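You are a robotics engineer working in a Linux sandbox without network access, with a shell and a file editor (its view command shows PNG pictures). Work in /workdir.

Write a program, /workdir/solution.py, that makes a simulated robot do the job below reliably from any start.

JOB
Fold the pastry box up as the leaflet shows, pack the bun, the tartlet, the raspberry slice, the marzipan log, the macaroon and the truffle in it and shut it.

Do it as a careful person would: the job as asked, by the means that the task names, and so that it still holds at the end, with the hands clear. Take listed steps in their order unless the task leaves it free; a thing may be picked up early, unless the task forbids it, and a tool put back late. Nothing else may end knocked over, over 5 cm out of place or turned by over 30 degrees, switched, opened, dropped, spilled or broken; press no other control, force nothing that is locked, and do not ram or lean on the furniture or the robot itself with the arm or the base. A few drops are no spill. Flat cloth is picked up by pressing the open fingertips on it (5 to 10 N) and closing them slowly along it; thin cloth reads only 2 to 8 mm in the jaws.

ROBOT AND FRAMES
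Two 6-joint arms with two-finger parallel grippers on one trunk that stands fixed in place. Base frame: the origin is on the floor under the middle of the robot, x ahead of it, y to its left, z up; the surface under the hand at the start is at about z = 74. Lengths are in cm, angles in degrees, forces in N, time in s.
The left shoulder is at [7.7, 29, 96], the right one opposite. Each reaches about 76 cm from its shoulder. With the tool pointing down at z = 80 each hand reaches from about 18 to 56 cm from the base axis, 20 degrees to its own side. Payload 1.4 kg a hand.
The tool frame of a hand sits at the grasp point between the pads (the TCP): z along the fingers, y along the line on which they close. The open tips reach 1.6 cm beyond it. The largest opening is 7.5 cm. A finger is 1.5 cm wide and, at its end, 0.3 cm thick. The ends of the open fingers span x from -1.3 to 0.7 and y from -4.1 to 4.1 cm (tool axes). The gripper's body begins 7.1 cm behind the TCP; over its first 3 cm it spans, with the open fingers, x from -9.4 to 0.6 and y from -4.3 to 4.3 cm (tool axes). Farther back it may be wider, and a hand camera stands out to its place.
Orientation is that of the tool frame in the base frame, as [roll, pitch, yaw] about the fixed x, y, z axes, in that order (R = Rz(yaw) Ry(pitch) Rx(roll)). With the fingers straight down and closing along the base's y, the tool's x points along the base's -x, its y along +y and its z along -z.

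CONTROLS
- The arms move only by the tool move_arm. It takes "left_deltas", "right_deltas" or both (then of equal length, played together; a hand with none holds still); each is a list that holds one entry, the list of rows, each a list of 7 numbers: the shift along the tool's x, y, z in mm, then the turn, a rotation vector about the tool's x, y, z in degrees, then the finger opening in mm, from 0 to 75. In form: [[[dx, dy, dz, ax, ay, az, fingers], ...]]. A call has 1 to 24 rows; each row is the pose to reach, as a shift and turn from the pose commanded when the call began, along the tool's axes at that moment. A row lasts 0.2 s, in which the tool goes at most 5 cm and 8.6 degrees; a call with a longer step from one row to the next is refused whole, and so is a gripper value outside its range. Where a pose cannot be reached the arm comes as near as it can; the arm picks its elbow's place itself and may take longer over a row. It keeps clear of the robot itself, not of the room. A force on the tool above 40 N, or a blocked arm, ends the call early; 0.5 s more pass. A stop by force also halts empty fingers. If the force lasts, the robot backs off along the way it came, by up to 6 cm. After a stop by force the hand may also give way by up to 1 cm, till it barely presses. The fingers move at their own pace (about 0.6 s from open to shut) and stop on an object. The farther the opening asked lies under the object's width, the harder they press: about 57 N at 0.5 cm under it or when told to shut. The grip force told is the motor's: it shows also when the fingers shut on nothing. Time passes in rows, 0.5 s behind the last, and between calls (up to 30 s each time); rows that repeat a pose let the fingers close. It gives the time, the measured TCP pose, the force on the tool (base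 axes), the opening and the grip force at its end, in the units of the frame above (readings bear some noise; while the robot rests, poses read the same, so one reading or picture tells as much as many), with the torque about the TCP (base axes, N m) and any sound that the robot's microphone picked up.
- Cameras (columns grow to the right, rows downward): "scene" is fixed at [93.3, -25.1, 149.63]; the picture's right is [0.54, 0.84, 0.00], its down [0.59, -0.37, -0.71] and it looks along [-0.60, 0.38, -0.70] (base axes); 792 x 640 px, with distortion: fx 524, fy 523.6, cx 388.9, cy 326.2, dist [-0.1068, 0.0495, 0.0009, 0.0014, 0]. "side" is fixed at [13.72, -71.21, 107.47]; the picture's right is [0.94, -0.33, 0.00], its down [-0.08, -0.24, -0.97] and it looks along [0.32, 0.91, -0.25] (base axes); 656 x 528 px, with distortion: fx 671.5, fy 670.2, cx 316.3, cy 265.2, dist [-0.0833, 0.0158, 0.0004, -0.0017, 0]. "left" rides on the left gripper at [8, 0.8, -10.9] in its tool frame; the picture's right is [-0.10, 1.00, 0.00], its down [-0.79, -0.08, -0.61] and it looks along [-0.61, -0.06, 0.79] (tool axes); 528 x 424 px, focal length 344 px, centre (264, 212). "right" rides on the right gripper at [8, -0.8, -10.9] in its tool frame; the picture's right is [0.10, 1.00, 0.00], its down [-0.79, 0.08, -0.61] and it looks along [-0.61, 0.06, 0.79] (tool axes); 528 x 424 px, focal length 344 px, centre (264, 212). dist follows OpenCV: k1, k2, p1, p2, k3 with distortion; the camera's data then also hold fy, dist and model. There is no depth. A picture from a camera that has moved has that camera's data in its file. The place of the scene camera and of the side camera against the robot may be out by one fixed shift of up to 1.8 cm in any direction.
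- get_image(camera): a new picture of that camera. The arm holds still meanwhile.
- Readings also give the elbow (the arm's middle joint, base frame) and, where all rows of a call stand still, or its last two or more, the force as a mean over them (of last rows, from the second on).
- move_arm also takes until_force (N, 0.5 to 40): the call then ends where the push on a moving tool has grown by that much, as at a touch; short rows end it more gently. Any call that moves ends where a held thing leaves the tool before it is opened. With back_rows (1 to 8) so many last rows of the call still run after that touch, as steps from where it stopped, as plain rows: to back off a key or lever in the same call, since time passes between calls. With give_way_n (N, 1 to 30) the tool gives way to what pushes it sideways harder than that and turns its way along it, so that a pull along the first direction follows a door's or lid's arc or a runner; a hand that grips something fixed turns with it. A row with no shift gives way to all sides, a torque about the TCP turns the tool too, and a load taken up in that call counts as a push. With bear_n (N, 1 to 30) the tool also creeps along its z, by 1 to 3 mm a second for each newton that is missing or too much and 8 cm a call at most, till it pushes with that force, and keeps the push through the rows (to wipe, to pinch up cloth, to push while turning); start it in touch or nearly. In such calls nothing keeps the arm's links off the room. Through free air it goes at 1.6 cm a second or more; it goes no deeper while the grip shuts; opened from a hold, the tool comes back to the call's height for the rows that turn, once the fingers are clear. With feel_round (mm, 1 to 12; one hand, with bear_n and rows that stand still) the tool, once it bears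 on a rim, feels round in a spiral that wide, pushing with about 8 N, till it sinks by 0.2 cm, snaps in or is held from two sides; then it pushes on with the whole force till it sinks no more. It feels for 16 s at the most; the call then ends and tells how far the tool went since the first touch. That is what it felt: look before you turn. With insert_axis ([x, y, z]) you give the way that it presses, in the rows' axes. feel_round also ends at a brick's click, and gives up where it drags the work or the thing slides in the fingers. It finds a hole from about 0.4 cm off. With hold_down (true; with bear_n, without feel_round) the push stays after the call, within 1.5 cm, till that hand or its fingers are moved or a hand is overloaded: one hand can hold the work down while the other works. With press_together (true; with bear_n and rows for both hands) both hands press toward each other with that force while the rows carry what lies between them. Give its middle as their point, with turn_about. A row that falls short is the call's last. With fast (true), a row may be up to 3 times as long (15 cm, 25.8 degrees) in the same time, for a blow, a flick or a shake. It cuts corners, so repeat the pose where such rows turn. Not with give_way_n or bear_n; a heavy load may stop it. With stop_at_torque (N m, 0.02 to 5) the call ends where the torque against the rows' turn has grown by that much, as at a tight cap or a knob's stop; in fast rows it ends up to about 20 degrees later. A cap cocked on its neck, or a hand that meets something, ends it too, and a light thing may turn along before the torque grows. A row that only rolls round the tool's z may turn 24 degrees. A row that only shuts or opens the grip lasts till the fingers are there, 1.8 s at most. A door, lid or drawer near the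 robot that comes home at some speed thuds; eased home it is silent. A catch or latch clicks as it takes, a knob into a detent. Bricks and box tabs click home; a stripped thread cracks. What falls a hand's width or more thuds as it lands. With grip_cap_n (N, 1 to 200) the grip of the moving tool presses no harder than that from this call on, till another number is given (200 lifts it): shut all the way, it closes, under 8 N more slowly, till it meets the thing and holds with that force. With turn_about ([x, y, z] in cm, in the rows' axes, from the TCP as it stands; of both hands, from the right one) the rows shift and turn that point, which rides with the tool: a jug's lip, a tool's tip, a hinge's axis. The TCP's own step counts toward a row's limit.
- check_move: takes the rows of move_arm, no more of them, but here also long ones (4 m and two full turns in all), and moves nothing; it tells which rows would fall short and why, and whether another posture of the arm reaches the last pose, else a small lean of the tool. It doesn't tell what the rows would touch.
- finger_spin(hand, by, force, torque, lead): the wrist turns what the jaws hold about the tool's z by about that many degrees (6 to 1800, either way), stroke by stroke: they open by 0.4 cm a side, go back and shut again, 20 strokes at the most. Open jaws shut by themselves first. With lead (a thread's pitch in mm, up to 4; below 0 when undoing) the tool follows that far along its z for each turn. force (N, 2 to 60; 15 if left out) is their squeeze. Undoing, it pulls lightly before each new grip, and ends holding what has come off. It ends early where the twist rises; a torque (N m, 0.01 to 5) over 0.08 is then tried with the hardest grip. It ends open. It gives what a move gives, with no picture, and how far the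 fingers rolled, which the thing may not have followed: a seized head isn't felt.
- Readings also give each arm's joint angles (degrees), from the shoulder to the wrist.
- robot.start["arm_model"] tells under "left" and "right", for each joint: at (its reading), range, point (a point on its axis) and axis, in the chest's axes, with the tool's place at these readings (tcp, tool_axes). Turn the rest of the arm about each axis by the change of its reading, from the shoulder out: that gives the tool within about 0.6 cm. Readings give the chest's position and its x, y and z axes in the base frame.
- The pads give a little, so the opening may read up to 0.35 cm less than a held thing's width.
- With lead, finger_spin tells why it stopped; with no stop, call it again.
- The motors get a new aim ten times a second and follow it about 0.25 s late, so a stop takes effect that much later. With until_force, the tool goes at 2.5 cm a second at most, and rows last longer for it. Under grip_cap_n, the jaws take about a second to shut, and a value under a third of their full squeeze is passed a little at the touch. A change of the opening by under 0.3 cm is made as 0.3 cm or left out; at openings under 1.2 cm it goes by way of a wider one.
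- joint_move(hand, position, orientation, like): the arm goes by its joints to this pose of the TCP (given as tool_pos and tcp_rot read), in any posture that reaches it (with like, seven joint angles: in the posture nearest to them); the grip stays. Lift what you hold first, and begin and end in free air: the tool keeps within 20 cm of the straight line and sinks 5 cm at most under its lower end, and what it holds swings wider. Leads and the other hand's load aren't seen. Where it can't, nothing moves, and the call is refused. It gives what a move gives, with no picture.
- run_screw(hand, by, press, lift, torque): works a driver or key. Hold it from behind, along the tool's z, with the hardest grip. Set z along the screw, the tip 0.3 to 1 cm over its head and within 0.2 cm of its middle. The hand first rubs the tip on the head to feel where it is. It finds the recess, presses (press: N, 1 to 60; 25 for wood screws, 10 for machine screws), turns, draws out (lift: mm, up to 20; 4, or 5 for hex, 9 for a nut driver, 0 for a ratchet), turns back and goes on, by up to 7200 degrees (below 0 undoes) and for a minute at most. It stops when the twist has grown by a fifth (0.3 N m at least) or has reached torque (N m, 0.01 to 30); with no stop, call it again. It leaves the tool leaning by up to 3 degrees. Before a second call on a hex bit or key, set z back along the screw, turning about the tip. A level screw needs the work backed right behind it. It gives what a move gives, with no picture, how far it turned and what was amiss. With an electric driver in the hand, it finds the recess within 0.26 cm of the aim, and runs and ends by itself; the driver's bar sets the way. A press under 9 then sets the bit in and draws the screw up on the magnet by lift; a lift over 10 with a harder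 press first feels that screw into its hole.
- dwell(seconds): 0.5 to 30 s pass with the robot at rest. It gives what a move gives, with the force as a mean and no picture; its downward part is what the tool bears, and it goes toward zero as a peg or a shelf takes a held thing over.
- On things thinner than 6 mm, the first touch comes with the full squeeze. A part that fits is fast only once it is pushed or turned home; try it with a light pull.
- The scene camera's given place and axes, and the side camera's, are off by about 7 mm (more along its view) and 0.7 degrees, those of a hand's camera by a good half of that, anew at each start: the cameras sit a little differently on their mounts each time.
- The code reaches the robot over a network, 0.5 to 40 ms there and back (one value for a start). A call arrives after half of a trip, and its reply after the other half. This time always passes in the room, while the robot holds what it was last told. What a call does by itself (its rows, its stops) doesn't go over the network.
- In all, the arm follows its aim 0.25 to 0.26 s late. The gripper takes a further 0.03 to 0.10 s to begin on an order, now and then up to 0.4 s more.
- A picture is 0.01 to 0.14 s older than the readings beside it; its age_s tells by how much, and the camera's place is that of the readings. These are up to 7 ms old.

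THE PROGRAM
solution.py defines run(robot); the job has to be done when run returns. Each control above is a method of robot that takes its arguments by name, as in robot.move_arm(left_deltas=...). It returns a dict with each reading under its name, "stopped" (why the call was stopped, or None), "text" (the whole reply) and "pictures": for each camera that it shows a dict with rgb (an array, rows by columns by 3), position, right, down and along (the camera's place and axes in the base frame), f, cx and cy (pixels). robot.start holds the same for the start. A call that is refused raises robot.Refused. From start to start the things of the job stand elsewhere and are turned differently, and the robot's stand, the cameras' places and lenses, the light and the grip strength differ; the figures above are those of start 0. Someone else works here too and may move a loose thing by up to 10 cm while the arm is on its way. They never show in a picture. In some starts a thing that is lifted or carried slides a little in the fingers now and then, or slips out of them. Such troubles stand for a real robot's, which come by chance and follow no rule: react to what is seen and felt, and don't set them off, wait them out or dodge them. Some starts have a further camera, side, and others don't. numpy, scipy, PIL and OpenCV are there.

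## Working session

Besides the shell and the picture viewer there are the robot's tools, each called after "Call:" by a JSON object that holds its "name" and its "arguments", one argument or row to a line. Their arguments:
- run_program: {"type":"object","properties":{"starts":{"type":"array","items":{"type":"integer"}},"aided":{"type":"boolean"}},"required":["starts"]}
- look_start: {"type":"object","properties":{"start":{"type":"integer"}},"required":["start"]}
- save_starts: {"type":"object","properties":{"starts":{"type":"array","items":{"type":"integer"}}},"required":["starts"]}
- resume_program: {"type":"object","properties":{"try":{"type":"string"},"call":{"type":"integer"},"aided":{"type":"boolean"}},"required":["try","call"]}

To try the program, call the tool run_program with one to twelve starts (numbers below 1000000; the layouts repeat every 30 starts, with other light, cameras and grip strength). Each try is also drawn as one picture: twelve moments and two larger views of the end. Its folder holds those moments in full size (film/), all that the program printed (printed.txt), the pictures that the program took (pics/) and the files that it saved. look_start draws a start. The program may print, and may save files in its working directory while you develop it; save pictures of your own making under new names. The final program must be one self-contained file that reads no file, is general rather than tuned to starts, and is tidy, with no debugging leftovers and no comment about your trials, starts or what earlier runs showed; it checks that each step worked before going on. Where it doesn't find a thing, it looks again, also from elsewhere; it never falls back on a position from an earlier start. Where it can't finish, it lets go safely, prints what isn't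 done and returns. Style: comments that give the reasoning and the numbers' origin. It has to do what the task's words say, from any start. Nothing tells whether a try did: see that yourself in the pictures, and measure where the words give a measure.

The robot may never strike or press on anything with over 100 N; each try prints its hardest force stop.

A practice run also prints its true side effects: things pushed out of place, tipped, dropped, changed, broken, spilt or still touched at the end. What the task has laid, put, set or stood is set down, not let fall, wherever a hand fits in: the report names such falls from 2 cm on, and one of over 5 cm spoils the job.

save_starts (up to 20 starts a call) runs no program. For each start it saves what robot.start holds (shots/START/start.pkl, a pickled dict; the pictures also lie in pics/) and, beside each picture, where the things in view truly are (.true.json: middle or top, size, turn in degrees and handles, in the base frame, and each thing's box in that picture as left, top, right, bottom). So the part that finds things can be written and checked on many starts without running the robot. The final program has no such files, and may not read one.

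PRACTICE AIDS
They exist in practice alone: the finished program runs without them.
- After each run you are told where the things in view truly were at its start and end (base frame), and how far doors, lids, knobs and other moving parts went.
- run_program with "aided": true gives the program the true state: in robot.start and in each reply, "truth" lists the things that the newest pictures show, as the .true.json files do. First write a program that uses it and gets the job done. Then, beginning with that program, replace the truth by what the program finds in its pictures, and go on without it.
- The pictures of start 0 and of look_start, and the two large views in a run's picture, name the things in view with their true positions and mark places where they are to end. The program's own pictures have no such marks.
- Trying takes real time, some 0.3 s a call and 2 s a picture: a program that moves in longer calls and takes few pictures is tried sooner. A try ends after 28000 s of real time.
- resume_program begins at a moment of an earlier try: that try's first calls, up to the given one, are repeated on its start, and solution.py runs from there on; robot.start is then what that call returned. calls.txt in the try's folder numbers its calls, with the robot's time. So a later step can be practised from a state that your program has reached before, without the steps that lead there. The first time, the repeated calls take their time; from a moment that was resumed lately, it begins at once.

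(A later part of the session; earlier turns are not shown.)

Call:
{"name": "run_program", "arguments": {
  "starts": [2012,2014,2018,2019,2026,2027,2028,2030,2032,2033,2036,2039],
  "aided": true
}}

```text
start 2012: the program ran to its end; ended at 1993 s after 824 calls; force stops 1, the hardest at 40 N; side effects: none; picture: runs/099_start2012/film.png
truly, at the start (base frame, cm): pastry box middle [42.6, 13.8, 74.1], turned -84.0 degrees; bun middle [51.2, -19.1, 75.8], turned -117.0 degrees; pastry box inside top [42.8, 13.8, 74.3], turned -84.0 degrees; tartlet middle [46.8, -27.6, 75.6], turned -117.0 degrees; raspberry slice middle [43.6, -15.2, 75.7], turned -117.0 degrees; marzipan log middle [39.2, -23.7, 75.9], turned -117.0 degrees; macaroon middle [36.0, -11.3, 75.9], turned -117.0 degrees; truffle middle [31.7, -19.8, 75.9], turned -117.0 degrees; pastry board middle [41.4, -19.4, 74.4], turned -117.0 degrees; pastry box inner wall middle [26.7, 12.0, 74.1], turned to 0.0 degrees (shut 90.0, open 0.0); pastry box wall top middle [29.4, 12.3, 74.1], turned to -0.0 degrees (shut 90.0, open 0.0); pastry box front wall middle [32.1, 12.6, 74.1], turned to -0.0 degrees (shut 90.0, open 0.0); pastry box right front ear middle [33.2, 1.1, 74.1], turned to -0.0 degrees (shut 90.0, open 0.0); pastry box left front ear middle [30.6, 24.1, 74.1], turned to -0.0 degrees (shut 90.0, open 0.0); pastry box right side middle [43.9, 2.3, 74.1], turned to 0.0 degrees (shut 90.0, open 0.0); pastry box left side middle [41.3, 25.3, 74.1], turned to 0.0 degrees (shut 90.0, open 0.0)
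truly, at the end (base frame, cm): pastry box middle [35.5, 16.2, 74.1], turned -3.0 degrees; bun middle [31.4, 19.4, 75.3], turned -44.0 degrees; pastry box inside top [35.5, 16.4, 74.3], turned -3.0 degrees; tartlet middle [31.2, 13.2, 75.1], turned -32.0 degrees; raspberry slice middle [36.4, 12.9, 75.2], turned -94.0 degrees; marzipan log middle [36.3, 19.9, 75.4], turned -104.0 degrees; macaroon middle [40.7, 17.7, 75.4], turned -66.0 degrees; truffle middle [40.6, 12.6, 75.4], turned -53.0 degrees; pastry box lid middle [35.5, 16.9, 78.7], turned to 94.6 degrees (shut 90.0, open 0.0); pastry box wall top middle [35.1, 8.3, 79.0], turned to 81.1 degrees (shut 90.0, open 0.0); pastry box back wall middle [35.9, 24.4, 76.6], turned to 87.6 degrees (shut 90.0, open 0.0); pastry box right back ear middle [42.3, 23.7, 76.5], turned to 89.8 degrees (shut 90.0, open 0.0); pastry box right lid wing middle [44.2, 16.2, 76.8], turned to 90.8 degrees (shut 90.0, open 0.0); pastry box right side middle [44.6, 15.7, 76.6], turned to 89.9 degrees (shut 90.0, open 0.0); pastry box left back ear middle [29.5, 24.3, 76.5], turned to 89.9 degrees (shut 90.0, open 0.0); pastry box left lid wing middle [26.9, 17.1, 76.8], turned to 91.6 degrees (shut 90.0, open 0.0)
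truly, parts that move: pastry box inner wall turns from 90 (shut) to 0 (open) degrees: 0 at the start, -4 to 109 on the way, 97.9 at the end; pastry box wall top turns from 90 (shut) to 0 (open) degrees: -0 at the start, -0.2 to 107.2 on the way, 81.1 at the end; pastry box front wall turns from 90 (shut) to 0 (open) degrees: -0 at the start, -2.7 to 91.4 on the way, 89.5 at the end; pastry box right front ear turns from 90 (shut) to 0 (open) degrees: -0 at the start, -9.2 to 149.8 on the way, 89.6 at the end; pastry box left front ear turns from 90 (shut) to 0 (open) degrees: -0 at the start, -0.5 to 148.4 on the way, 89.6 at the end; pastry box right side turns from 90 (shut) to 0 (open) degrees: 0 at the start, 0 to 138.9 on the way, 89.9 at the end; pastry box left side turns from 90 (shut) to 0 (open) degrees: 0 at the start, 0 to 132 on the way, 90.6 at the end; pastry box back wall turns from 90 (shut) to 0 (open) degrees: -0 at the start, -0.8 to 90.5 on the way, 87.6 at the end

start 2014: the program ran to its end; ended at 2113 s after 901 calls; force stops 2, the hardest at 40 N; side effects: none; picture: runs/099_start2014/film.png
truly, at the start (base frame, cm): pastry box middle [43.9, 24.2, 74.1], turned -102.0 degrees; bun middle [55.9, 1.2, 75.8], turned -86.0 degrees; pastry box inside top [44.0, 24.2, 74.3], turned -102.0 degrees; tartlet middle [56.5, -8.4, 75.6], turned -86.0 degrees; raspberry slice middle [47.4, 0.7, 75.7], turned -86.0 degrees; marzipan log middle [48.1, -8.9, 75.9], turned -86.0 degrees; macaroon middle [39.0, 0.1, 75.9], turned -86.0 degrees; truffle middle [39.6, -9.5, 75.9], turned -86.0 degrees; pastry box right front ear middle [31.0, 15.1, 74.1], turned to -0.0 degrees (shut 90.0, open 0.0); pastry board middle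 [47.8, -4.1, 74.4], turned -86.0 degrees; pastry box wall top middle [30.9, 27.0, 74.1], turned to -0.0 degrees (shut 90.0, open 0.0); pastry box inner wall middle [28.2, 27.5, 74.1], turned to -0.0 degrees (shut 90.0, open 0.0); pastry box front wall middle [33.5, 26.4, 74.1], turned to -0.0 degrees (shut 90.0, open 0.0); pastry box right side middle [41.5, 12.9, 74.1], turned to 0.0 degrees (shut 90.0, open 0.0); pastry box left front ear middle [35.8, 37.7, 74.1], turned to -0.0 degrees (shut 90.0, open 0.0); pastry box right back ear middle [51.8, 10.7, 74.1], turned to 0.0 degrees (shut 90.0, open 0.0)
truly, at the end (base frame, cm): pastry box middle [36.8, 15.6, 74.1], turned 2.0 degrees; bun middle [32.5, 18.1, 75.3], turned -34.0 degrees; tartlet middle [32.8, 11.2, 75.1], turned 29.0 degrees; raspberry slice middle [37.9, 12.1, 75.2], turned -89.0 degrees; marzipan log middle [37.3, 18.5, 75.4], turned -98.0 degrees; macaroon middle [41.9, 16.8, 75.4], turned -57.0 degrees; truffle middle [42.3, 11.9, 75.4], turned -41.0 degrees; pastry box back wall middle [36.5, 23.9, 76.6], turned to 87.4 degrees (shut 90.0, open 0.0); pastry box right back ear middle [43.0, 23.7, 76.6], turned to 89.4 degrees (shut 90.0, open 0.0); pastry box left back ear middle [30.1, 23.2, 76.5], turned to 89.5 degrees (shut 90.0, open 0.0); pastry box lid middle [36.7, 16.3, 79.0], turned to 92.5 degrees (shut 90.0, open 0.0); pastry box right lid wing middle [45.4, 16.3, 77.1], turned to 91.0 degrees (shut 90.0, open 0.0); pastry box right side middle [45.9, 15.9, 76.6], turned to 89.5 degrees (shut 90.0, open 0.0); pastry box left lid wing middle [28.0, 15.7, 77.1], turned to 89.4 degrees (shut 90.0, open 0.0); pastry box left side middle [27.6, 15.3, 76.6], turned to 90.2 degrees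 (shut 90.0, open 0.0); pastry box wall top middle [37.0, 7.8, 79.0], turned to 81.1 degrees (shut 90.0, open 0.0)
truly, parts that move: pastry box right front ear turns from 90 (shut) to 0 (open) degrees: -0 at the start, -8.4 to 149.2 on the way, 89.6 at the end; pastry box wall top turns from 90 (shut) to 0 (open) degrees: -0 at the start, -0.2 to 107 on the way, 81.1 at the end; pastry box inner wall turns from 90 (shut) to 0 (open) degrees: -0 at the start, -2.7 to 108.4 on the way, 97.9 at the end; pastry box front wall turns from 90 (shut) to 0 (open) degrees: -0 at the start, -2.6 to 90.7 on the way, 89.5 at the end; pastry box right side turns from 90 (shut) to 0 (open) degrees: 0 at the start, 0 to 138.5 on the way, 89.5 at the end; pastry box left front ear turns from 90 (shut) to 0 (open) degrees: -0 at the start, -5.4 to 148.5 on the way, 89.6 at the end; pastry box right back ear turns from 90 (shut) to 0 (open) degrees: 0 at the start, -8.3 to 152.5 on the way, 89.4 at the end; pastry box left side turns from 90 (shut) to 0 (open) degrees: 0 at the start, 0 to 138.3 on the way, 90.2 at the end

start 2018: the program ran to its end; ended at 1948 s after 789 calls; force stops 0; side effects: none; picture: runs/099_start2018/film.png
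truly, at the start (base frame, cm): pastry box middle [34.6, 22.0, 74.1], turned -97.0 degrees; bun middle [52.1, -7.3, 75.8], turned -111.0 degrees; pastry box inside top [34.7, 22.0, 74.3], turned -97.0 degrees; tartlet middle [48.7, -16.2, 75.6], turned -111.0 degrees; raspberry slice middle [44.2, -4.2, 75.7], turned -111.0 degrees; marzipan log middle [40.7, -13.2, 75.9], turned -111.0 degrees; macaroon middle [36.2, -1.2, 75.9], turned -111.0 degrees; truffle middle [32.8, -10.1, 75.9], turned -111.0 degrees; pastry box right side middle [33.2, 10.6, 74.1], turned to 0.0 degrees (shut 90.0, open 0.0); pastry box right front ear middle [22.5, 11.9, 74.1], turned to -0.0 degrees (shut 90.0, open 0.0); pastry box front wall middle [24.0, 23.3, 74.1], turned to -0.0 degrees (shut 90.0, open 0.0); pastry box wall top middle [21.3, 23.7, 74.1], turned to -0.0 degrees (shut 90.0, open 0.0); pastry box inner wall middle [18.7, 24.0, 74.1], turned to 0.0 degrees (shut 90.0, open 0.0); pastry box right back ear middle [43.6, 9.3, 74.1], turned to 0.0 degrees (shut 90.0, open 0.0); pastry box back wall middle [45.1, 20.8, 74.1], turned to -0.0 degrees (shut 90.0, open 0.0); pastry box left side middle [35.9, 33.5, 74.1], turned to 0.0 degrees (shut 90.0, open 0.0)
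truly, at the end (base frame, cm): pastry box middle [36.2, 16.9, 74.1], turned -1.0 degrees; bun middle [32.3, 19.5, 75.3], turned -53.0 degrees; pastry box inside top [36.2, 17.1, 74.3], turned -1.0 degrees; tartlet middle [32.2, 13.3, 75.1], turned -43.0 degrees; raspberry slice middle [37.3, 13.5, 75.2], turned -92.0 degrees; marzipan log middle [37.2, 20.2, 75.4], turned -101.0 degrees; macaroon middle [41.3, 18.5, 75.4], turned -76.0 degrees; truffle middle [41.5, 13.3, 75.4], turned -63.0 degrees; pastry box lid middle [36.2, 17.7, 79.0], turned to 92.6 degrees (shut 90.0, open 0.0); pastry box wall top middle [36.1, 9.1, 79.0], turned to 80.7 degrees (shut 90.0, open 0.0); pastry box back wall middle [36.4, 25.2, 76.6], turned to 87.4 degrees (shut 90.0, open 0.0); pastry box right lid wing middle [44.9, 17.2, 77.1], turned to 90.6 degrees (shut 90.0, open 0.0); pastry box right back ear middle [42.8, 24.7, 76.6], turned to 89.4 degrees (shut 90.0, open 0.0); pastry box right side middle [45.4, 16.8, 76.6], turned to 89.5 degrees (shut 90.0, open 0.0); pastry box left lid wing middle [27.5, 17.5, 77.1], turned to 89.7 degrees (shut 90.0, open 0.0); pastry box lid flap middle [36.1, 9.9, 77.0], turned to 87.1 degrees (shut 90.0, open 0.0)
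truly, parts that move: pastry box right side turns from 90 (shut) to 0 (open) degrees: 0 at the start, 0 to 138.9 on the way, 89.5 at the end; pastry box right front ear turns from 90 (shut) to 0 (open) degrees: -0 at the start, -6.4 to 149.2 on the way, 89.6 at the end; pastry box front wall turns from 90 (shut) to 0 (open) degrees: -0 at the start, -2.4 to 91 on the way, 89.5 at the end; pastry box wall top turns from 90 (shut) to 0 (open) degrees: -0 at the start, -0.2 to 107.3 on the way, 80.7 at the end; pastry box inner wall turns from 90 (shut) to 0 (open) degrees: 0 at the start, -3.3 to 110.2 on the way, 98.3 at the end; pastry box right back ear turns from 90 (shut) to 0 (open) degrees: 0 at the start, -6.6 to 152.5 on the way, 89.4 at the end; pastry box back wall turns from 90 (shut) to 0 (open) degrees: -0 at the start, -0.4 to 90.6 on the way, 87.4 at the end; pastry box left side turns from 90 (shut) to 0 (open) degrees: 0 at the start, 0 to 138.6 on the way, 89.5 at the end

start 2019: the program ran to its end; ended at 1966 s after 822 calls; force stops 0; side effects: none; picture: runs/099_start2019/film.png
truly, at the start (base frame, cm): pastry box middle [33.6, 20.1, 74.1], turned -109.0 degrees; bun middle [32.1, -15.8, 75.8], turned -20.0 degrees; pastry box inside top [33.8, 20.0, 74.3], turned -109.0 degrees; tartlet middle [41.1, -19.1, 75.6], turned -20.0 degrees; raspberry slice middle [29.2, -23.7, 75.7], turned -20.0 degrees; marzipan log middle [38.2, -27.0, 75.9], turned -20.0 degrees; macaroon middle [26.3, -31.7, 75.9], turned -20.0 degrees; truffle middle [35.3, -35.0, 75.9], turned -20.0 degrees; pastry box right side middle [29.9, 9.1, 74.1], turned to 0.0 degrees (shut 90.0, open 0.0); pastry box right front ear middle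 [19.7, 12.6, 74.1], turned to -0.0 degrees (shut 90.0, open 0.0); pastry box right back ear middle [39.9, 5.8, 74.1], turned to 0.0 degrees (shut 90.0, open 0.0); pastry board middle [33.7, -25.4, 74.4], turned -20.0 degrees; pastry box front wall middle [23.6, 23.5, 74.1], turned to -0.0 degrees (shut 90.0, open 0.0); pastry box back wall middle [43.6, 16.7, 74.1], turned to -0.0 degrees (shut 90.0, open 0.0); pastry box wall top middle [21.0, 24.3, 74.1], turned to -0.0 degrees (shut 90.0, open 0.0); pastry box right lid wing middle [50.1, 3.4, 74.1], turned to 0.0 degrees (shut 90.0, open 0.0)
truly, at the end (base frame, cm): pastry box middle [37.5, 15.2, 74.1], turned -1.0 degrees; bun middle [33.3, 18.3, 75.3], turned 39.0 degrees; pastry box inside top [37.5, 15.4, 74.3], turned -1.0 degrees; tartlet middle [33.4, 12.1, 75.1], turned 47.0 degrees; raspberry slice middle [38.5, 12.2, 75.2], turned 88.0 degrees; marzipan log middle [38.2, 18.6, 75.4], turned 88.0 degrees; truffle middle [42.8, 11.9, 75.4], turned 79.0 degrees; pastry box back wall middle [37.7, 23.4, 76.6], turned to 90.3 degrees (shut 90.0, open 0.0); pastry box left back ear middle [31.2, 23.2, 76.6], turned to 90.2 degrees (shut 90.0, open 0.0); pastry box right back ear middle [44.2, 22.8, 76.6], turned to 90.4 degrees (shut 90.0, open 0.0); pastry box lid middle [37.5, 15.7, 79.4], turned to 86.5 degrees (shut 90.0, open 0.0); pastry box left lid wing middle [27.0, 15.7, 79.8], turned to -13.2 degrees (shut 90.0, open 0.0); pastry box right lid wing middle [46.3, 15.1, 77.6], turned to 88.2 degrees (shut 90.0, open 0.0); pastry box left side middle [28.3, 15.4, 76.6], turned to 89.0 degrees (shut 90.0, open 0.0); pastry box right side middle [46.7, 15.0, 76.6], turned to 89.1 degrees (shut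 90.0, open 0.0); pastry box wall top middle [37.3, 7.4, 79.0], turned to 81.3 degrees (shut 90.0, open 0.0)
truly, parts that move: pastry box right side turns from 90 (shut) to 0 (open) degrees: 0 at the start, 0 to 138.7 on the way, 89.1 at the end; pastry box right front ear turns from 90 (shut) to 0 (open) degrees: -0 at the start, -6.1 to 149.4 on the way, 89.6 at the end; pastry box right back ear turns from 90 (shut) to 0 (open) degrees: 0 at the start, -6.3 to 152.3 on the way, 90.4 at the end; pastry box front wall turns from 90 (shut) to 0 (open) degrees: -0 at the start, -3.6 to 90.7 on the way, 89.5 at the end; pastry box back wall turns from 90 (shut) to 0 (open) degrees: -0 at the start, -1.1 to 91 on the way, 90.3 at the end; pastry box wall top turns from 90 (shut) to 0 (open) degrees: -0 at the start, -0.2 to 107.5 on the way, 81.3 at the end; pastry box right lid wing turns from 90 (shut) to 0 (open) degrees: 0 at the start, 0 to 149 on the way, 88.2 at the end; pastry box inner wall turns from 90 (shut) to 0 (open) degrees: -0 at the start, -2.9 to 108.7 on the way, 97.7 at the end

start 2026: the program ran to its end; ended at 2046 s after 835 calls; force stops 3, the hardest at 40 N; side effects: none; picture: runs/099_start2026/film.png
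truly, at the start (base frame, cm): pastry box middle [35.6, 22.9, 74.1], turned 8.0 degrees; bun middle [30.2, -14.2, 75.8], turned 59.0 degrees; pastry box inside top [35.5, 23.1, 74.3], turned 8.0 degrees; tartlet middle [35.1, -6.0, 75.6], turned 59.0 degrees; raspberry slice middle [37.5, -18.6, 75.7], turned 59.0 degrees; marzipan log middle [42.4, -10.3, 75.9], turned 59.0 degrees; macaroon middle [44.8, -22.9, 75.9], turned 59.0 degrees; truffle middle [49.7, -14.7, 75.9], turned 59.0 degrees; pastry box left front ear middle [25.6, 10.6, 74.1], turned to -0.0 degrees (shut 90.0, open 0.0); pastry box front wall middle [37.1, 12.4, 74.1], turned to -0.0 degrees (shut 90.0, open 0.0); pastry box wall top middle [37.4, 9.7, 74.1], turned to -0.0 degrees (shut 90.0, open 0.0); pastry box inner wall middle [37.8, 7.0, 74.1], turned to -0.0 degrees (shut 90.0, open 0.0); pastry box left side middle [24.1, 21.3, 74.1], turned to 0.0 degrees (shut 90.0, open 0.0); pastry box right front ear middle [48.5, 13.9, 74.1], turned to -0.0 degrees (shut 90.0, open 0.0); pastry box right side middle [47.0, 24.5, 74.1], turned to 0.0 degrees (shut 90.0, open 0.0); pastry box left back ear middle [22.7, 31.7, 74.1], turned to 0.0 degrees (shut 90.0, open 0.0)
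truly, at the end (base frame, cm): pastry box middle [37.0, 16.1, 74.1], turned -2.0 degrees; bun middle [32.9, 19.1, 75.3], turned 106.0 degrees; pastry box inside top [37.0, 16.2, 74.3], turned -2.0 degrees; tartlet middle [32.9, 12.9, 75.1], turned 106.0 degrees; raspberry slice middle [37.9, 13.1, 75.2], turned 87.0 degrees; marzipan log middle [37.8, 19.6, 75.4], turned 78.0 degrees; macaroon middle [42.2, 17.9, 75.4], turned 133.0 degrees; truffle middle [42.1, 12.3, 75.4], turned 123.0 degrees; pastry box left back ear middle [30.8, 24.2, 76.6], turned to 89.4 degrees (shut 90.0, open 0.0); pastry box back wall middle [37.3, 24.3, 76.6], turned to 87.4 degrees (shut 90.0, open 0.0); pastry box lid middle [37.0, 16.8, 78.9], turned to 93.0 degrees (shut 90.0, open 0.0); pastry box left lid wing middle [28.4, 16.8, 77.0], turned to 92.7 degrees (shut 90.0, open 0.0); pastry box left side middle [27.8, 16.4, 76.6], turned to 89.5 degrees (shut 90.0, open 0.0); pastry box right back ear middle [43.8, 23.7, 76.6], turned to 89.4 degrees (shut 90.0, open 0.0); pastry box right lid wing middle [45.7, 16.2, 77.0], turned to 91.7 degrees (shut 90.0, open 0.0); pastry box right side middle [46.2, 15.7, 76.6], turned to 89.5 degrees (shut 90.0, open 0.0)
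truly, parts that move: pastry box left front ear turns from 90 (shut) to 0 (open) degrees: -0 at the start, -6.7 to 148.2 on the way, 89.6 at the end; pastry box front wall turns from 90 (shut) to 0 (open) degrees: -0 at the start, -2.8 to 91.5 on the way, 89.5 at the end; pastry box wall top turns from 90 (shut) to 0 (open) degrees: -0 at the start, -0.2 to 107.5 on the way, 81 at the end; pastry box inner wall turns from 90 (shut) to 0 (open) degrees: -0 at the start, -3.2 to 110.4 on the way, 98 at the end; pastry box left side turns from 90 (shut) to 0 (open) degrees: 0 at the start, 0 to 139.2 on the way, 89.5 at the end; pastry box right front ear turns from 90 (shut) to 0 (open) degrees: -0 at the start, -9.8 to 149.3 on the way, 89.6 at the end; pastry box right side turns from 90 (shut) to 0 (open) degrees: 0 at the start, 0 to 139.2 on the way, 89.5 at the end; pastry box left back ear turns from 90 (shut) to 0 (open) degrees: 0 at the start, -6.8 to 151.7 on the way, 89.4 at the end

start 2027: the program ran to its end; ended at 1710 s after 1127 calls; force stops 1, the hardest at 40 N; side effects: none; picture: runs/099_start2027/film.png
truly, at the start (base frame, cm): pastry box middle [40.8, 26.6, 74.1], turned -99.0 degrees; bun middle [41.1, -20.9, 75.8], turned 162.0 degrees; pastry box inside top [41.0, 26.6, 74.3], turned -99.0 degrees; tartlet middle [32.0, -17.9, 75.6], turned 162.0 degrees; raspberry slice middle [43.7, -12.8, 75.7], turned 162.0 degrees; marzipan log middle [34.6, -9.8, 75.9], turned 162.0 degrees; macaroon middle [46.4, -4.8, 75.9], turned 162.0 degrees; truffle middle [37.3, -1.7, 75.9], turned 162.0 degrees; pastry box right side middle [39.1, 15.2, 74.1], turned to 0.0 degrees (shut 90.0, open 0.0); pastry box right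 front ear middle [28.5, 16.8, 74.1], turned to -0.0 degrees (shut 90.0, open 0.0); pastry box front wall middle [30.4, 28.2, 74.1], turned to -0.0 degrees (shut 90.0, open 0.0); pastry box right back ear middle [49.5, 13.7, 74.1], turned to 0.0 degrees (shut 90.0, open 0.0); pastry box wall top middle [27.6, 28.6, 74.1], turned to -0.0 degrees (shut 90.0, open 0.0); pastry box inner wall middle [25.0, 29.0, 74.1], turned to 0.0 degrees (shut 90.0, open 0.0); pastry box back wall middle [51.3, 25.1, 74.1], turned to -0.0 degrees (shut 90.0, open 0.0); pastry box left side middle [42.5, 38.1, 74.1], turned to 0.0 degrees (shut 90.0, open 0.0)
truly, at the end (base frame, cm): pastry box middle [53.9, 19.6, 74.2], turned -65.0 degrees; bun middle [41.1, -20.8, 75.8], turned 161.0 degrees; pastry box inside top [54.0, 19.6, 74.3], turned -65.0 degrees; tartlet middle [32.0, -17.8, 75.6], turned 161.0 degrees; raspberry slice middle [43.8, -12.8, 75.7], turned 161.0 degrees; marzipan log middle [34.7, -9.7, 75.9], turned 161.0 degrees; macaroon middle [46.5, -4.7, 75.9], turned 161.0 degrees; truffle middle [37.5, -1.7, 75.9], turned 161.0 degrees; pastry box right front ear middle [49.5, 10.3, 76.9], turned to 88.9 degrees (shut 90.0, open 0.0); pastry box inner wall middle [39.3, 12.9, 74.2], turned to 0.1 degrees (shut 90.0, open 0.0); pastry box wall top middle [41.8, 14.0, 74.2], turned to -0.1 degrees (shut 90.0, open 0.0); pastry box front wall middle [44.3, 15.1, 74.2], turned to 0.0 degrees (shut 90.0, open 0.0); pastry box left front ear middle [43.9, 22.2, 76.9], turned to 88.3 degrees (shut 90.0, open 0.0); pastry board middle [39.3, -11.3, 74.4], turned 161.0 degrees; pastry box right side middle [57.9, 11.0, 76.5], turned to 81.8 degrees (shut 90.0, open 0.0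); pastry box left side middle [49.9, 28.2, 76.5], turned to 82.2 degrees (shut 90.0, open 0.0)
truly, parts that move: pastry box right side turns from 90 (shut) to 0 (open) degrees: 0 at the start, 0 to 137.9 on the way, 81.8 at the end; pastry box right front ear turns from 90 (shut) to 0 (open) degrees: -0 at the start, -4.8 to 149.9 on the way, 88.9 at the end; pastry box front wall turns from 90 (shut) to 0 (open) degrees: -0 at the start, -0.7 to 2.2 on the way, 0 at the end; pastry box right back ear turns from 90 (shut) to 0 (open) degrees: 0 at the start, -5 to 146.8 on the way, 86.5 at the end; pastry box wall top turns from 90 (shut) to 0 (open) degrees: -0 at the start, -1.1 to 1.2 on the way, -0.1 at the end; pastry box inner wall turns from 90 (shut) to 0 (open) degrees: 0 at the start, 0 to 1.2 on the way, 0.1 at the end; pastry box back wall turns from 90 (shut) to 0 (open) degrees: -0 at the start, -0.2 to 2.5 on the way, 0 at the end; pastry box left side turns from 90 (shut) to 0 (open) degrees: 0 at the start, 0 to 138.7 on the way, 82.2 at the end

start 2028: the program ran to its end; ended at 2061 s after 854 calls; force stops 0; side effects: none; picture: runs/099_start2028/film.png
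truly, at the start (base frame, cm): pastry box middle [37.1, 5.6, 74.1], turned -80.0 degrees; bun middle [23.8, -33.2, 75.8], turned 103.0 degrees; pastry box inside top [37.2, 5.6, 74.3], turned -80.0 degrees; tartlet middle [21.6, -23.9, 75.6], turned 103.0 degrees; raspberry slice middle [32.1, -31.3, 75.7], turned 103.0 degrees; marzipan log middle [29.9, -21.9, 75.9], turned 103.0 degrees; macaroon middle [40.4, -29.3, 75.9], turned 103.0 degrees; truffle middle [38.2, -20.0, 75.9], turned 103.0 degrees; pastry box right front ear middle [28.4, -7.6, 74.1], turned to -0.0 degrees (shut 90.0, open 0.0); pastry box front wall middle [26.6, 3.8, 74.1], turned to -0.0 degrees (shut 90.0, open 0.0); pastry box wall top middle [23.9, 3.3, 74.1], turned to -0.0 degrees (shut 90.0, open 0.0); pastry box inner wall middle [21.3, 2.9, 74.1], turned to -0.0 degrees (shut 90.0, open 0.0); pastry board middle [31.0, -26.6, 74.4], turned 103.0 degrees; pastry box right side middle [39.0, -5.8, 74.1], turned to 0.0 degrees (shut 90.0, open 0.0); pastry box left front ear middle [24.5, 15.2, 74.1], turned to -0.0 degrees (shut 90.0, open 0.0); pastry box left side middle [35.1, 17.0, 74.1], turned to 0.0 degrees (shut 90.0, open 0.0)
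truly, at the end (base frame, cm): pastry box middle [36.1, 16.4, 74.1], turned 2.0 degrees; bun middle [32.0, 19.2, 75.3], turned -96.0 degrees; pastry box inside top [36.1, 16.5, 74.3], turned 2.0 degrees; tartlet middle [32.0, 12.6, 75.1], turned -105.0 degrees; raspberry slice middle [37.2, 13.2, 75.2], turned -91.0 degrees; marzipan log middle [36.7, 20.2, 75.4], turned 80.0 degrees; macaroon middle [41.5, 18.7, 75.4], turned -178.0 degrees; truffle middle [41.6, 13.3, 75.4], turned 169.0 degrees; pastry box back wall middle [35.8, 24.6, 76.6], turned to 87.4 degrees (shut 90.0, open 0.0); pastry box right back ear middle [42.2, 24.4, 76.5], turned to 89.6 degrees (shut 90.0, open 0.0); pastry box left back ear middle [29.4, 24.0, 76.6], turned to 89.5 degrees (shut 90.0, open 0.0); pastry box lid middle [36.1, 17.1, 79.0], turned to 92.6 degrees (shut 90.0, open 0.0); pastry box right lid wing middle [44.8, 17.1, 77.1], turned to 88.7 degrees (shut 90.0, open 0.0); pastry box right side middle [45.2, 16.7, 76.6], turned to 90.7 degrees (shut 90.0, open 0.0); pastry box left lid wing middle [27.3, 16.5, 77.1], turned to 88.7 degrees (shut 90.0, open 0.0); pastry box left side middle [26.9, 16.0, 76.6], turned to 89.5 degrees (shut 90.0, open 0.0)
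truly, parts that move: pastry box right front ear turns from 90 (shut) to 0 (open) degrees: -0 at the start, -6 to 149.5 on the way, 89.6 at the end; pastry box front wall turns from 90 (shut) to 0 (open) degrees: -0 at the start, -2.3 to 90.8 on the way, 89.5 at the end; pastry box wall top turns from 90 (shut) to 0 (open) degrees: -0 at the start, -0.2 to 106.1 on the way, 81 at the end; pastry box inner wall turns from 90 (shut) to 0 (open) degrees: -0 at the start, -3.2 to 109.7 on the way, 98 at the end; pastry box right side turns from 90 (shut) to 0 (open) degrees: 0 at the start, 0 to 138.6 on the way, 90.7 at the end; pastry box left front ear turns from 90 (shut) to 0 (open) degrees: -0 at the start, -3.4 to 148.6 on the way, 89.6 at the end; pastry box left side turns from 90 (shut) to 0 (open) degrees: 0 at the start, 0 to 136.9 on the way, 89.5 at the end; pastry box left back ear turns from 90 (shut) to 0 (open) degrees: 0 at the start, -3.5 to 151.9 on the way, 89.5 at the end

start 2030: the program ran to its end; ended at 2351 s after 994 calls; force stops 2, the hardest at 40 N; side effects: none; picture: runs/099_start2030/film.png
truly, at the start (base frame, cm): pastry box middle [42.0, 15.9, 74.1], turned -92.0 degrees; bun middle [47.0, -9.7, 75.8], turned -35.0 degrees; pastry box inside top [42.2, 15.8, 74.3], turned -92.0 degrees; tartlet middle [54.8, -15.2, 75.6], turned -35.0 degrees; raspberry slice middle [42.1, -16.6, 75.7], turned -35.0 degrees; marzipan log middle [50.0, -22.1, 75.9], turned -35.0 degrees; macaroon middle [37.2, -23.6, 75.9], turned -35.0 degrees; truffle middle [45.1, -29.1, 75.9], turned -35.0 degrees; pastry box right front ear middle [30.9, 4.7, 74.1], turned to -0.0 degrees (shut 90.0, open 0.0); pastry box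 wall top middle [28.7, 16.3, 74.1], turned to -0.0 degrees (shut 90.0, open 0.0); pastry box inner wall middle [26.0, 16.4, 74.1], turned to 0.0 degrees (shut 90.0, open 0.0); pastry box front wall middle [31.4, 16.2, 74.1], turned to -0.0 degrees (shut 90.0, open 0.0); pastry box right side middle [41.6, 4.3, 74.1], turned to 0.0 degrees (shut 90.0, open 0.0); pastry board middle [46.0, -19.4, 74.4], turned -35.0 degrees; pastry box left front ear middle [31.7, 27.8, 74.1], turned to -0.0 degrees (shut 90.0, open 0.0); pastry box right back ear middle [52.1, 4.0, 74.1], turned to 0.0 degrees (shut 90.0, open 0.0)
truly, at the end (base frame, cm): pastry box middle [36.8, 16.7, 74.1], turned 0.0 degrees; bun middle [32.7, 19.6, 75.3], turned 24.0 degrees; pastry box inside top [36.8, 16.9, 74.3], turned 0.0 degrees; tartlet middle [32.6, 13.3, 75.1], turned 33.0 degrees; raspberry slice middle [37.9, 13.4, 75.2], turned 87.0 degrees; marzipan log middle [37.6, 19.7, 75.4], turned 80.0 degrees; macaroon middle [41.9, 18.4, 75.4], turned 42.0 degrees; truffle middle [42.2, 13.0, 75.4], turned 52.0 degrees; pastry box back wall middle [36.8, 25.0, 76.6], turned to 87.4 degrees (shut 90.0, open 0.0); pastry box right back ear middle [43.3, 24.6, 76.6], turned to 89.4 degrees (shut 90.0, open 0.0); pastry box lid middle [36.8, 17.4, 78.9], turned to 92.9 degrees (shut 90.0, open 0.0); pastry box left back ear middle [30.3, 24.5, 76.6], turned to 89.4 degrees (shut 90.0, open 0.0); pastry box right lid wing middle [45.6, 17.1, 77.1], turned to 88.4 degrees (shut 90.0, open 0.0); pastry box left lid wing middle [28.1, 17.1, 77.1], turned to 87.8 degrees (shut 90.0, open 0.0); pastry box right side middle [46.0, 16.7, 76.6], turned to 89.5 degrees (shut 90.0, open 0.0); pastry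 box left side middle [27.7, 16.7, 76.6], turned to 89.5 degrees (shut 90.0, open 0.0)
truly, parts that move: pastry box right front ear turns from 90 (shut) to 0 (open) degrees: -0 at the start, -5.9 to 149.7 on the way, 89.6 at the end; pastry box wall top turns from 90 (shut) to 0 (open) degrees: -0 at the start, -0.2 to 106.9 on the way, 81.2 at the end; pastry box inner wall turns from 90 (shut) to 0 (open) degrees: 0 at the start, -3.4 to 109.2 on the way, 97.8 at the end; pastry box front wall turns from 90 (shut) to 0 (open) degrees: -0 at the start, -2.4 to 90.9 on the way, 89.5 at the end; pastry box right side turns from 90 (shut) to 0 (open) degrees: 0 at the start, 0 to 137.4 on the way, 89.5 at the end; pastry box left front ear turns from 90 (shut) to 0 (open) degrees: -0 at the start, -3.4 to 148.5 on the way, 89.6 at the end; pastry box right back ear turns from 90 (shut) to 0 (open) degrees: 0 at the start, -5.9 to 152.2 on the way, 89.4 at the end; pastry box left side turns from 90 (shut) to 0 (open) degrees: 0 at the start, 0 to 137 on the way, 89.5 at the end

start 2032: the program ran to its end; ended at 2090 s after 880 calls; force stops 0; side effects: none; picture: runs/099_start2032/film.png
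truly, at the start (base frame, cm): pastry box middle [40.8, 15.5, 74.1], turned -17.0 degrees; bun middle [51.7, -13.5, 75.8], turned -70.0 degrees; pastry box inside top [40.9, 15.7, 74.3], turned -17.0 degrees; tartlet middle [54.9, -22.6, 75.6], turned -70.0 degrees; raspberry slice middle [43.7, -16.4, 75.7], turned -70.0 degrees; marzipan log middle [46.9, -25.4, 75.9], turned -70.0 degrees; macaroon middle [35.7, -19.3, 75.9], turned -70.0 degrees; truffle middle [38.9, -28.3, 75.9], turned -70.0 degrees; pastry box left front ear middle [26.7, 8.5, 74.1], turned to -0.0 degrees (shut 90.0, open 0.0); pastry box wall top middle [37.0, 2.8, 74.1], turned to -0.0 degrees (shut 90.0, open 0.0); pastry box front wall middle [37.8, 5.4, 74.1], turned to -0.0 degrees (shut 90.0, open 0.0); pastry box inner wall middle [36.3, 0.2, 74.1], turned to -0.0 degrees (shut 90.0, open 0.0); pastry box left side middle [29.8, 18.8, 74.1], turned to 0.0 degrees (shut 90.0, open 0.0); pastry box right front ear middle [48.8, 1.9, 74.1], turned to -0.0 degrees (shut 90.0, open 0.0); pastry box left back ear middle [32.8, 28.9, 74.1], turned to 0.0 degrees (shut 90.0, open 0.0); pastry board middle [45.3, -20.9, 74.4], turned -70.0 degrees
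truly, at the end (base frame, cm): pastry box middle [34.6, 15.1, 74.1], turned 0.0 degrees; bun middle [30.5, 18.1, 75.3], turned -1.0 degrees; pastry box inside top [34.6, 15.2, 74.3], turned 0.0 degrees; tartlet middle [30.5, 11.9, 75.1], turned 9.0 degrees; raspberry slice middle [35.7, 11.8, 75.2], turned 88.0 degrees; marzipan log middle [35.5, 18.1, 75.4], turned 80.0 degrees; macaroon middle [39.9, 17.2, 75.4], turned -3.0 degrees; truffle middle [40.0, 11.6, 75.4], turned 22.0 degrees; pastry box left back ear middle [28.1, 22.9, 76.6], turned to 89.4 degrees (shut 90.0, open 0.0); pastry box back wall middle [34.5, 23.3, 76.6], turned to 87.3 degrees (shut 90.0, open 0.0); pastry box lid middle [34.5, 15.8, 79.0], turned to 92.5 degrees (shut 90.0, open 0.0); pastry box left lid wing middle [25.8, 15.4, 77.1], turned to 89.9 degrees (shut 90.0, open 0.0); pastry box right back ear middle [41.0, 22.9, 76.6], turned to 89.4 degrees (shut 90.0, open 0.0); pastry box left side middle [25.4, 15.0, 76.6], turned to 89.5 degrees (shut 90.0, open 0.0); pastry box right lid wing middle [43.3, 15.5, 77.1], turned to 89.8 degrees (shut 90.0, open 0.0); pastry box right side middle [43.7, 15.1, 76.6], turned to 89.5 degrees (shut 90.0, open 0.0)
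truly, parts that move: pastry box left front ear turns from 90 (shut) to 0 (open) degrees: -0 at the start, -3.6 to 149.1 on the way, 89.6 at the end; pastry box wall top turns from 90 (shut) to 0 (open) degrees: -0 at the start, -0.1 to 107.4 on the way, 81.2 at the end; pastry box front wall turns from 90 (shut) to 0 (open) degrees: -0 at the start, -2 to 91.3 on the way, 89.5 at the end; pastry box inner wall turns from 90 (shut) to 0 (open) degrees: -0 at the start, -2.6 to 109.1 on the way, 97.9 at the end; pastry box left side turns from 90 (shut) to 0 (open) degrees: 0 at the start, 0 to 137 on the way, 89.5 at the end; pastry box right front ear turns from 90 (shut) to 0 (open) degrees: -0 at the start, -9.5 to 149.2 on the way, 89.6 at the end; pastry box left back ear turns from 90 (shut) to 0 (open) degrees: 0 at the start, -3.7 to 151.4 on the way, 89.4 at the end; pastry box back wall turns from 90 (shut) to 0 (open) degrees: -0 at the start, -0.3 to 90.5 on the way, 87.3 at the end

start 2033: the program ran to its end; ended at 1879 s after 776 calls; force stops 0; side effects: none; picture: runs/099_start2033/film.png
truly, at the start (base frame, cm): pastry box middle [40.3, 18.9, 74.1], turned -96.0 degrees; bun middle [40.7, -2.6, 75.8], turned -78.0 degrees; pastry box inside top [40.4, 18.9, 74.3], turned -96.0 degrees; tartlet middle [42.7, -12.0, 75.6], turned -78.0 degrees; raspberry slice middle [32.4, -4.3, 75.7], turned -78.0 degrees; marzipan log middle [34.4, -13.7, 75.9], turned -78.0 degrees; macaroon middle [24.1, -6.1, 75.9], turned -78.0 degrees; truffle middle [26.1, -15.5, 75.9], turned -78.0 degrees; pastry board middle [33.4, -9.0, 74.4], turned -78.0 degrees; pastry box right front ear middle [28.4, 8.6, 74.1], turned to -0.0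 degrees (shut 90.0, open 0.0); pastry box right side middle [39.1, 7.4, 74.1], turned to 0.0 degrees (shut 90.0, open 0.0); pastry box front wall middle [29.8, 20.0, 74.1], turned to -0.0 degrees (shut 90.0, open 0.0); pastry box wall top middle [27.0, 20.3, 74.1], turned to -0.0 degrees (shut 90.0, open 0.0); pastry box inner wall middle [24.4, 20.6, 74.1], turned to 0.0 degrees (shut 90.0, open 0.0); pastry box right back ear middle [49.5, 6.3, 74.1], turned to 0.0 degrees (shut 90.0, open 0.0); pastry box back wall middle [50.8, 17.8, 74.1], turned to -0.0 degrees (shut 90.0, open 0.0)
truly, at the end (base frame, cm): pastry box middle [34.7, 15.7, 74.1], turned -4.0 degrees; bun middle [30.8, 18.7, 75.3], turned -33.0 degrees; pastry box inside top [34.7, 15.9, 74.3], turned -4.0 degrees; tartlet middle [30.5, 12.5, 75.1], turned -14.0 degrees; raspberry slice middle [35.6, 12.4, 75.2], turned -94.0 degrees; marzipan log middle [35.8, 19.0, 75.4], turned -105.0 degrees; macaroon middle [40.1, 17.1, 75.4], turned -112.0 degrees; truffle middle [39.9, 12.0, 75.4], turned -64.0 degrees; pastry box back wall middle [35.3, 24.0, 76.6], turned to 87.5 degrees (shut 90.0, open 0.0); pastry box left back ear middle [28.8, 24.0, 76.5], turned to 89.7 degrees (shut 90.0, open 0.0); pastry box right back ear middle [41.7, 23.1, 76.6], turned to 89.6 degrees (shut 90.0, open 0.0); pastry box lid middle [34.8, 16.4, 78.7], turned to 94.6 degrees (shut 90.0, open 0.0); pastry box left lid wing middle [26.1, 16.8, 76.8], turned to 91.3 degrees (shut 90.0, open 0.0); pastry box right lid wing middle [43.4, 15.6, 76.8], turned to 91.8 degrees (shut 90.0, open 0.0); pastry box left side middle [25.6, 16.4, 76.6], turned to 90.2 degrees (shut 90.0, open 0.0); pastry box right side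 middle [43.9, 15.1, 76.6], turned to 89.7 degrees (shut 90.0, open 0.0)
truly, parts that move: pastry box right front ear turns from 90 (shut) to 0 (open) degrees: -0 at the start, -9.2 to 149.5 on the way, 89.6 at the end; pastry box right side turns from 90 (shut) to 0 (open) degrees: 0 at the start, 0 to 139 on the way, 89.7 at the end; pastry box front wall turns from 90 (shut) to 0 (open) degrees: -0 at the start, -3.2 to 91.2 on the way, 89.5 at the end; pastry box wall top turns from 90 (shut) to 0 (open) degrees: -0 at the start, -0.2 to 106.9 on the way, 81.5 at the end; pastry box inner wall turns from 90 (shut) to 0 (open) degrees: 0 at the start, -2.6 to 108.8 on the way, 97.5 at the end; pastry box right back ear turns from 90 (shut) to 0 (open) degrees: 0 at the start, -9.2 to 151.6 on the way, 89.6 at the end; pastry box back wall turns from 90 (shut) to 0 (open) degrees: -0 at the start, -0.2 to 90.5 on the way, 87.5 at the end; pastry box left front ear turns from 90 (shut) to 0 (open) degrees: -0 at the start, -7.8 to 148.8 on the way, 89.6 at the end

start 2036: the program ran to its end; ended at 1999 s after 834 calls; force stops 0; side effects: none; picture: runs/099_start2036/film.png
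truly, at the start (base frame, cm): pastry box middle [46.3, 25.8, 74.1], turned 11.0 degrees; bun middle [34.9, -7.4, 75.8], turned 61.0 degrees; pastry box inside top [46.3, 25.9, 74.3], turned 11.0 degrees; tartlet middle [39.6, 1.0, 75.6], turned 61.0 degrees; raspberry slice middle [42.4, -11.5, 75.7], turned 61.0 degrees; marzipan log middle [47.0, -3.1, 75.9], turned 61.0 degrees; macaroon middle [49.8, -15.6, 75.9], turned 61.0 degrees; truffle middle [54.5, -7.2, 75.9], turned 61.0 degrees; pastry box left front ear middle [37.0, 13.0, 74.1], turned to -0.0 degrees (shut 90.0, open 0.0); pastry box left side middle [34.9, 23.6, 74.1], turned to 0.0 degrees (shut 90.0, open 0.0); pastry box front wall middle [48.3, 15.4, 74.1], turned to -0.0 degrees (shut 90.0, open 0.0); pastry box wall top middle [48.9, 12.7, 74.1], turned to -0.0 degrees (shut 90.0, open 0.0); pastry box inner wall middle [49.4, 10.1, 74.1], turned to -0.0 degrees (shut 90.0, open 0.0); pastry box left back ear middle [32.9, 33.9, 74.1], turned to 0.0 degrees (shut 90.0, open 0.0); pastry board middle [44.7, -7.3, 74.4], turned 61.0 degrees; pastry box back wall middle [44.3, 36.2, 74.1], turned to -0.0 degrees (shut 90.0, open 0.0)
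truly, at the end (base frame, cm): pastry box middle [34.7, 16.0, 74.1], turned 3.0 degrees; bun middle [30.6, 19.0, 75.3], turned 114.0 degrees; pastry box inside top [34.7, 16.2, 74.3], turned 3.0 degrees; tartlet middle [30.8, 12.5, 75.1], turned 114.0 degrees; raspberry slice middle [36.1, 13.0, 75.2], turned 91.0 degrees; marzipan log middle [35.4, 19.8, 75.4], turned 83.0 degrees; macaroon middle [40.0, 18.6, 75.4], turned 122.0 degrees; truffle middle [40.3, 13.0, 75.4], turned 121.0 degrees; pastry box back wall middle [34.3, 24.3, 76.6], turned to 87.3 degrees (shut 90.0, open 0.0); pastry box right back ear middle [40.8, 24.2, 76.6], turned to 89.6 degrees (shut 90.0, open 0.0); pastry box left back ear middle [27.8, 23.5, 76.6], turned to 89.6 degrees (shut 90.0, open 0.0); pastry box lid middle [34.7, 16.8, 79.0], turned to 91.9 degrees (shut 90.0, open 0.0); pastry box right lid wing middle [43.4, 16.9, 77.2], turned to 90.7 degrees (shut 90.0, open 0.0); pastry box right side middle [43.9, 16.6, 76.6], turned to 89.5 degrees (shut 90.0, open 0.0); pastry box left lid wing middle [26.0, 15.9, 77.2], turned to 90.1 degrees (shut 90.0, open 0.0); pastry box left side middle [25.6, 15.5, 76.6], turned to 89.5 degrees (shut 90.0, open 0.0)
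truly, parts that move: pastry box left front ear turns from 90 (shut) to 0 (open) degrees: -0 at the start, -3.9 to 148.9 on the way, 89.6 at the end; pastry box left side turns from 90 (shut) to 0 (open) degrees: 0 at the start, 0 to 137.3 on the way, 89.5 at the end; pastry box front wall turns from 90 (shut) to 0 (open) degrees: -0 at the start, -2 to 90.7 on the way, 89.5 at the end; pastry box wall top turns from 90 (shut) to 0 (open) degrees: -0 at the start, -0.2 to 107.3 on the way, 81.1 at the end; pastry box inner wall turns from 90 (shut) to 0 (open) degrees: -0 at the start, -3.9 to 108.4 on the way, 97.9 at the end; pastry box left back ear turns from 90 (shut) to 0 (open) degrees: 0 at the start, -4.1 to 151.5 on the way, 89.6 at the end; pastry box back wall turns from 90 (shut) to 0 (open) degrees: -0 at the start, -1.1 to 90.6 on the way, 87.3 at the end; pastry box right front ear turns from 90 (shut) to 0 (open) degrees: -0 at the start, -9.2 to 148.7 on the way, 89.6 at the end

start 2039: the program ran to its end; ended at 2031 s after 832 calls; force stops 1, the hardest at 40 N; side effects: none; picture: runs/099_start2039/film.png
truly, at the start (base frame, cm): pastry box middle [41.9, 23.5, 74.1], turned -96.0 degrees; bun middle [27.6, -2.3, 75.8], turned -7.0 degrees; pastry box inside top [42.1, 23.5, 74.3], turned -96.0 degrees; tartlet middle [37.1, -3.5, 75.6], turned -7.0 degrees; raspberry slice middle [26.5, -10.7, 75.7], turned -7.0 degrees; marzipan log middle [36.1, -11.9, 75.9], turned -7.0 degrees; macaroon middle [25.5, -19.1, 75.9], turned -7.0 degrees; truffle middle [35.0, -20.3, 75.9], turned -7.0 degrees; pastry board middle [31.3, -11.3, 74.4], turned -7.0 degrees; pastry box right front ear middle [30.0, 13.2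, 74.1], turned to -0.0 degrees (shut 90.0, open 0.0); pastry box right side middle [40.7, 12.0, 74.1], turned to 0.0 degrees (shut 90.0, open 0.0); pastry box wall top middle [28.7, 24.9, 74.1], turned to -0.0 degrees (shut 90.0, open 0.0); pastry box inner wall middle [26.0, 25.2, 74.1], turned to 0.0 degrees (shut 90.0, open 0.0); pastry box front wall middle [31.4, 24.6, 74.1], turned to -0.0 degrees (shut 90.0, open 0.0); pastry box right back ear middle [51.1, 10.9, 74.1], turned to 0.0 degrees (shut 90.0, open 0.0); pastry box left front ear middle [32.5, 36.2, 74.1], turned to -0.0 degrees (shut 90.0, open 0.0)
truly, at the end (base frame, cm): pastry box middle [36.0, 15.9, 74.1], turned 0.0 degrees; bun middle [32.2, 19.1, 75.3], turned 22.0 degrees; pastry box inside top [36.0, 16.1, 74.3], turned 0.0 degrees; tartlet middle [32.0, 12.9, 75.1], turned 42.0 degrees; raspberry slice middle [37.3, 12.5, 75.2], turned -91.0 degrees; marzipan log middle [37.0, 19.3, 75.4], turned 79.0 degrees; macaroon middle [41.7, 17.9, 75.4], turned -40.0 degrees; truffle middle [41.5, 12.6, 75.4], turned 59.0 degrees; pastry box left back ear middle [29.6, 23.8, 76.6], turned to 89.4 degrees (shut 90.0, open 0.0); pastry box back wall middle [36.1, 24.2, 76.6], turned to 87.4 degrees (shut 90.0, open 0.0); pastry box lid middle [36.0, 16.6, 78.9], turned to 93.3 degrees (shut 90.0, open 0.0); pastry box left lid wing middle [27.3, 16.4, 77.0], turned to 90.4 degrees (shut 90.0, open 0.0); pastry box right back ear middle [42.5, 23.7, 76.6], turned to 89.4 degrees (shut 90.0, open 0.0); pastry box left side middle [26.8, 16.0, 76.6], turned to 89.5 degrees (shut 90.0, open 0.0); pastry box right lid wing middle [44.7, 16.3, 77.0], turned to 90.9 degrees (shut 90.0, open 0.0);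 pastry box right side middle [45.2, 15.8, 76.6], turned to 89.5 degrees (shut 90.0, open 0.0)
truly, parts that move: pastry box right front ear turns from 90 (shut) to 0 (open) degrees: -0 at the start, -6.7 to 149.2 on the way, 89.6 at the end; pastry box right side turns from 90 (shut) to 0 (open) degrees: 0 at the start, 0 to 139.1 on the way, 89.5 at the end; pastry box wall top turns from 90 (shut) to 0 (open) degrees: -0 at the start, -0.2 to 106.8 on the way, 81 at the end; pastry box inner wall turns from 90 (shut) to 0 (open) degrees: 0 at the start, -3.1 to 108.9 on the way, 98 at the end; pastry box front wall turns from 90 (shut) to 0 (open) degrees: -0 at the start, -1.3 to 91.6 on the way, 89.5 at the end; pastry box right back ear turns from 90 (shut) to 0 (open) degrees: 0 at the start, -6.8 to 152.5 on the way, 89.4 at the end; pastry box left front ear turns from 90 (shut) to 0 (open) degrees: -0 at the start, -3.3 to 148.6 on the way, 89.6 at the end; pastry box back wall turns from 90 (shut) to 0 (open) degrees: -0 at the start, -1.2 to 90.6 on the way, 87.4 at the end
```

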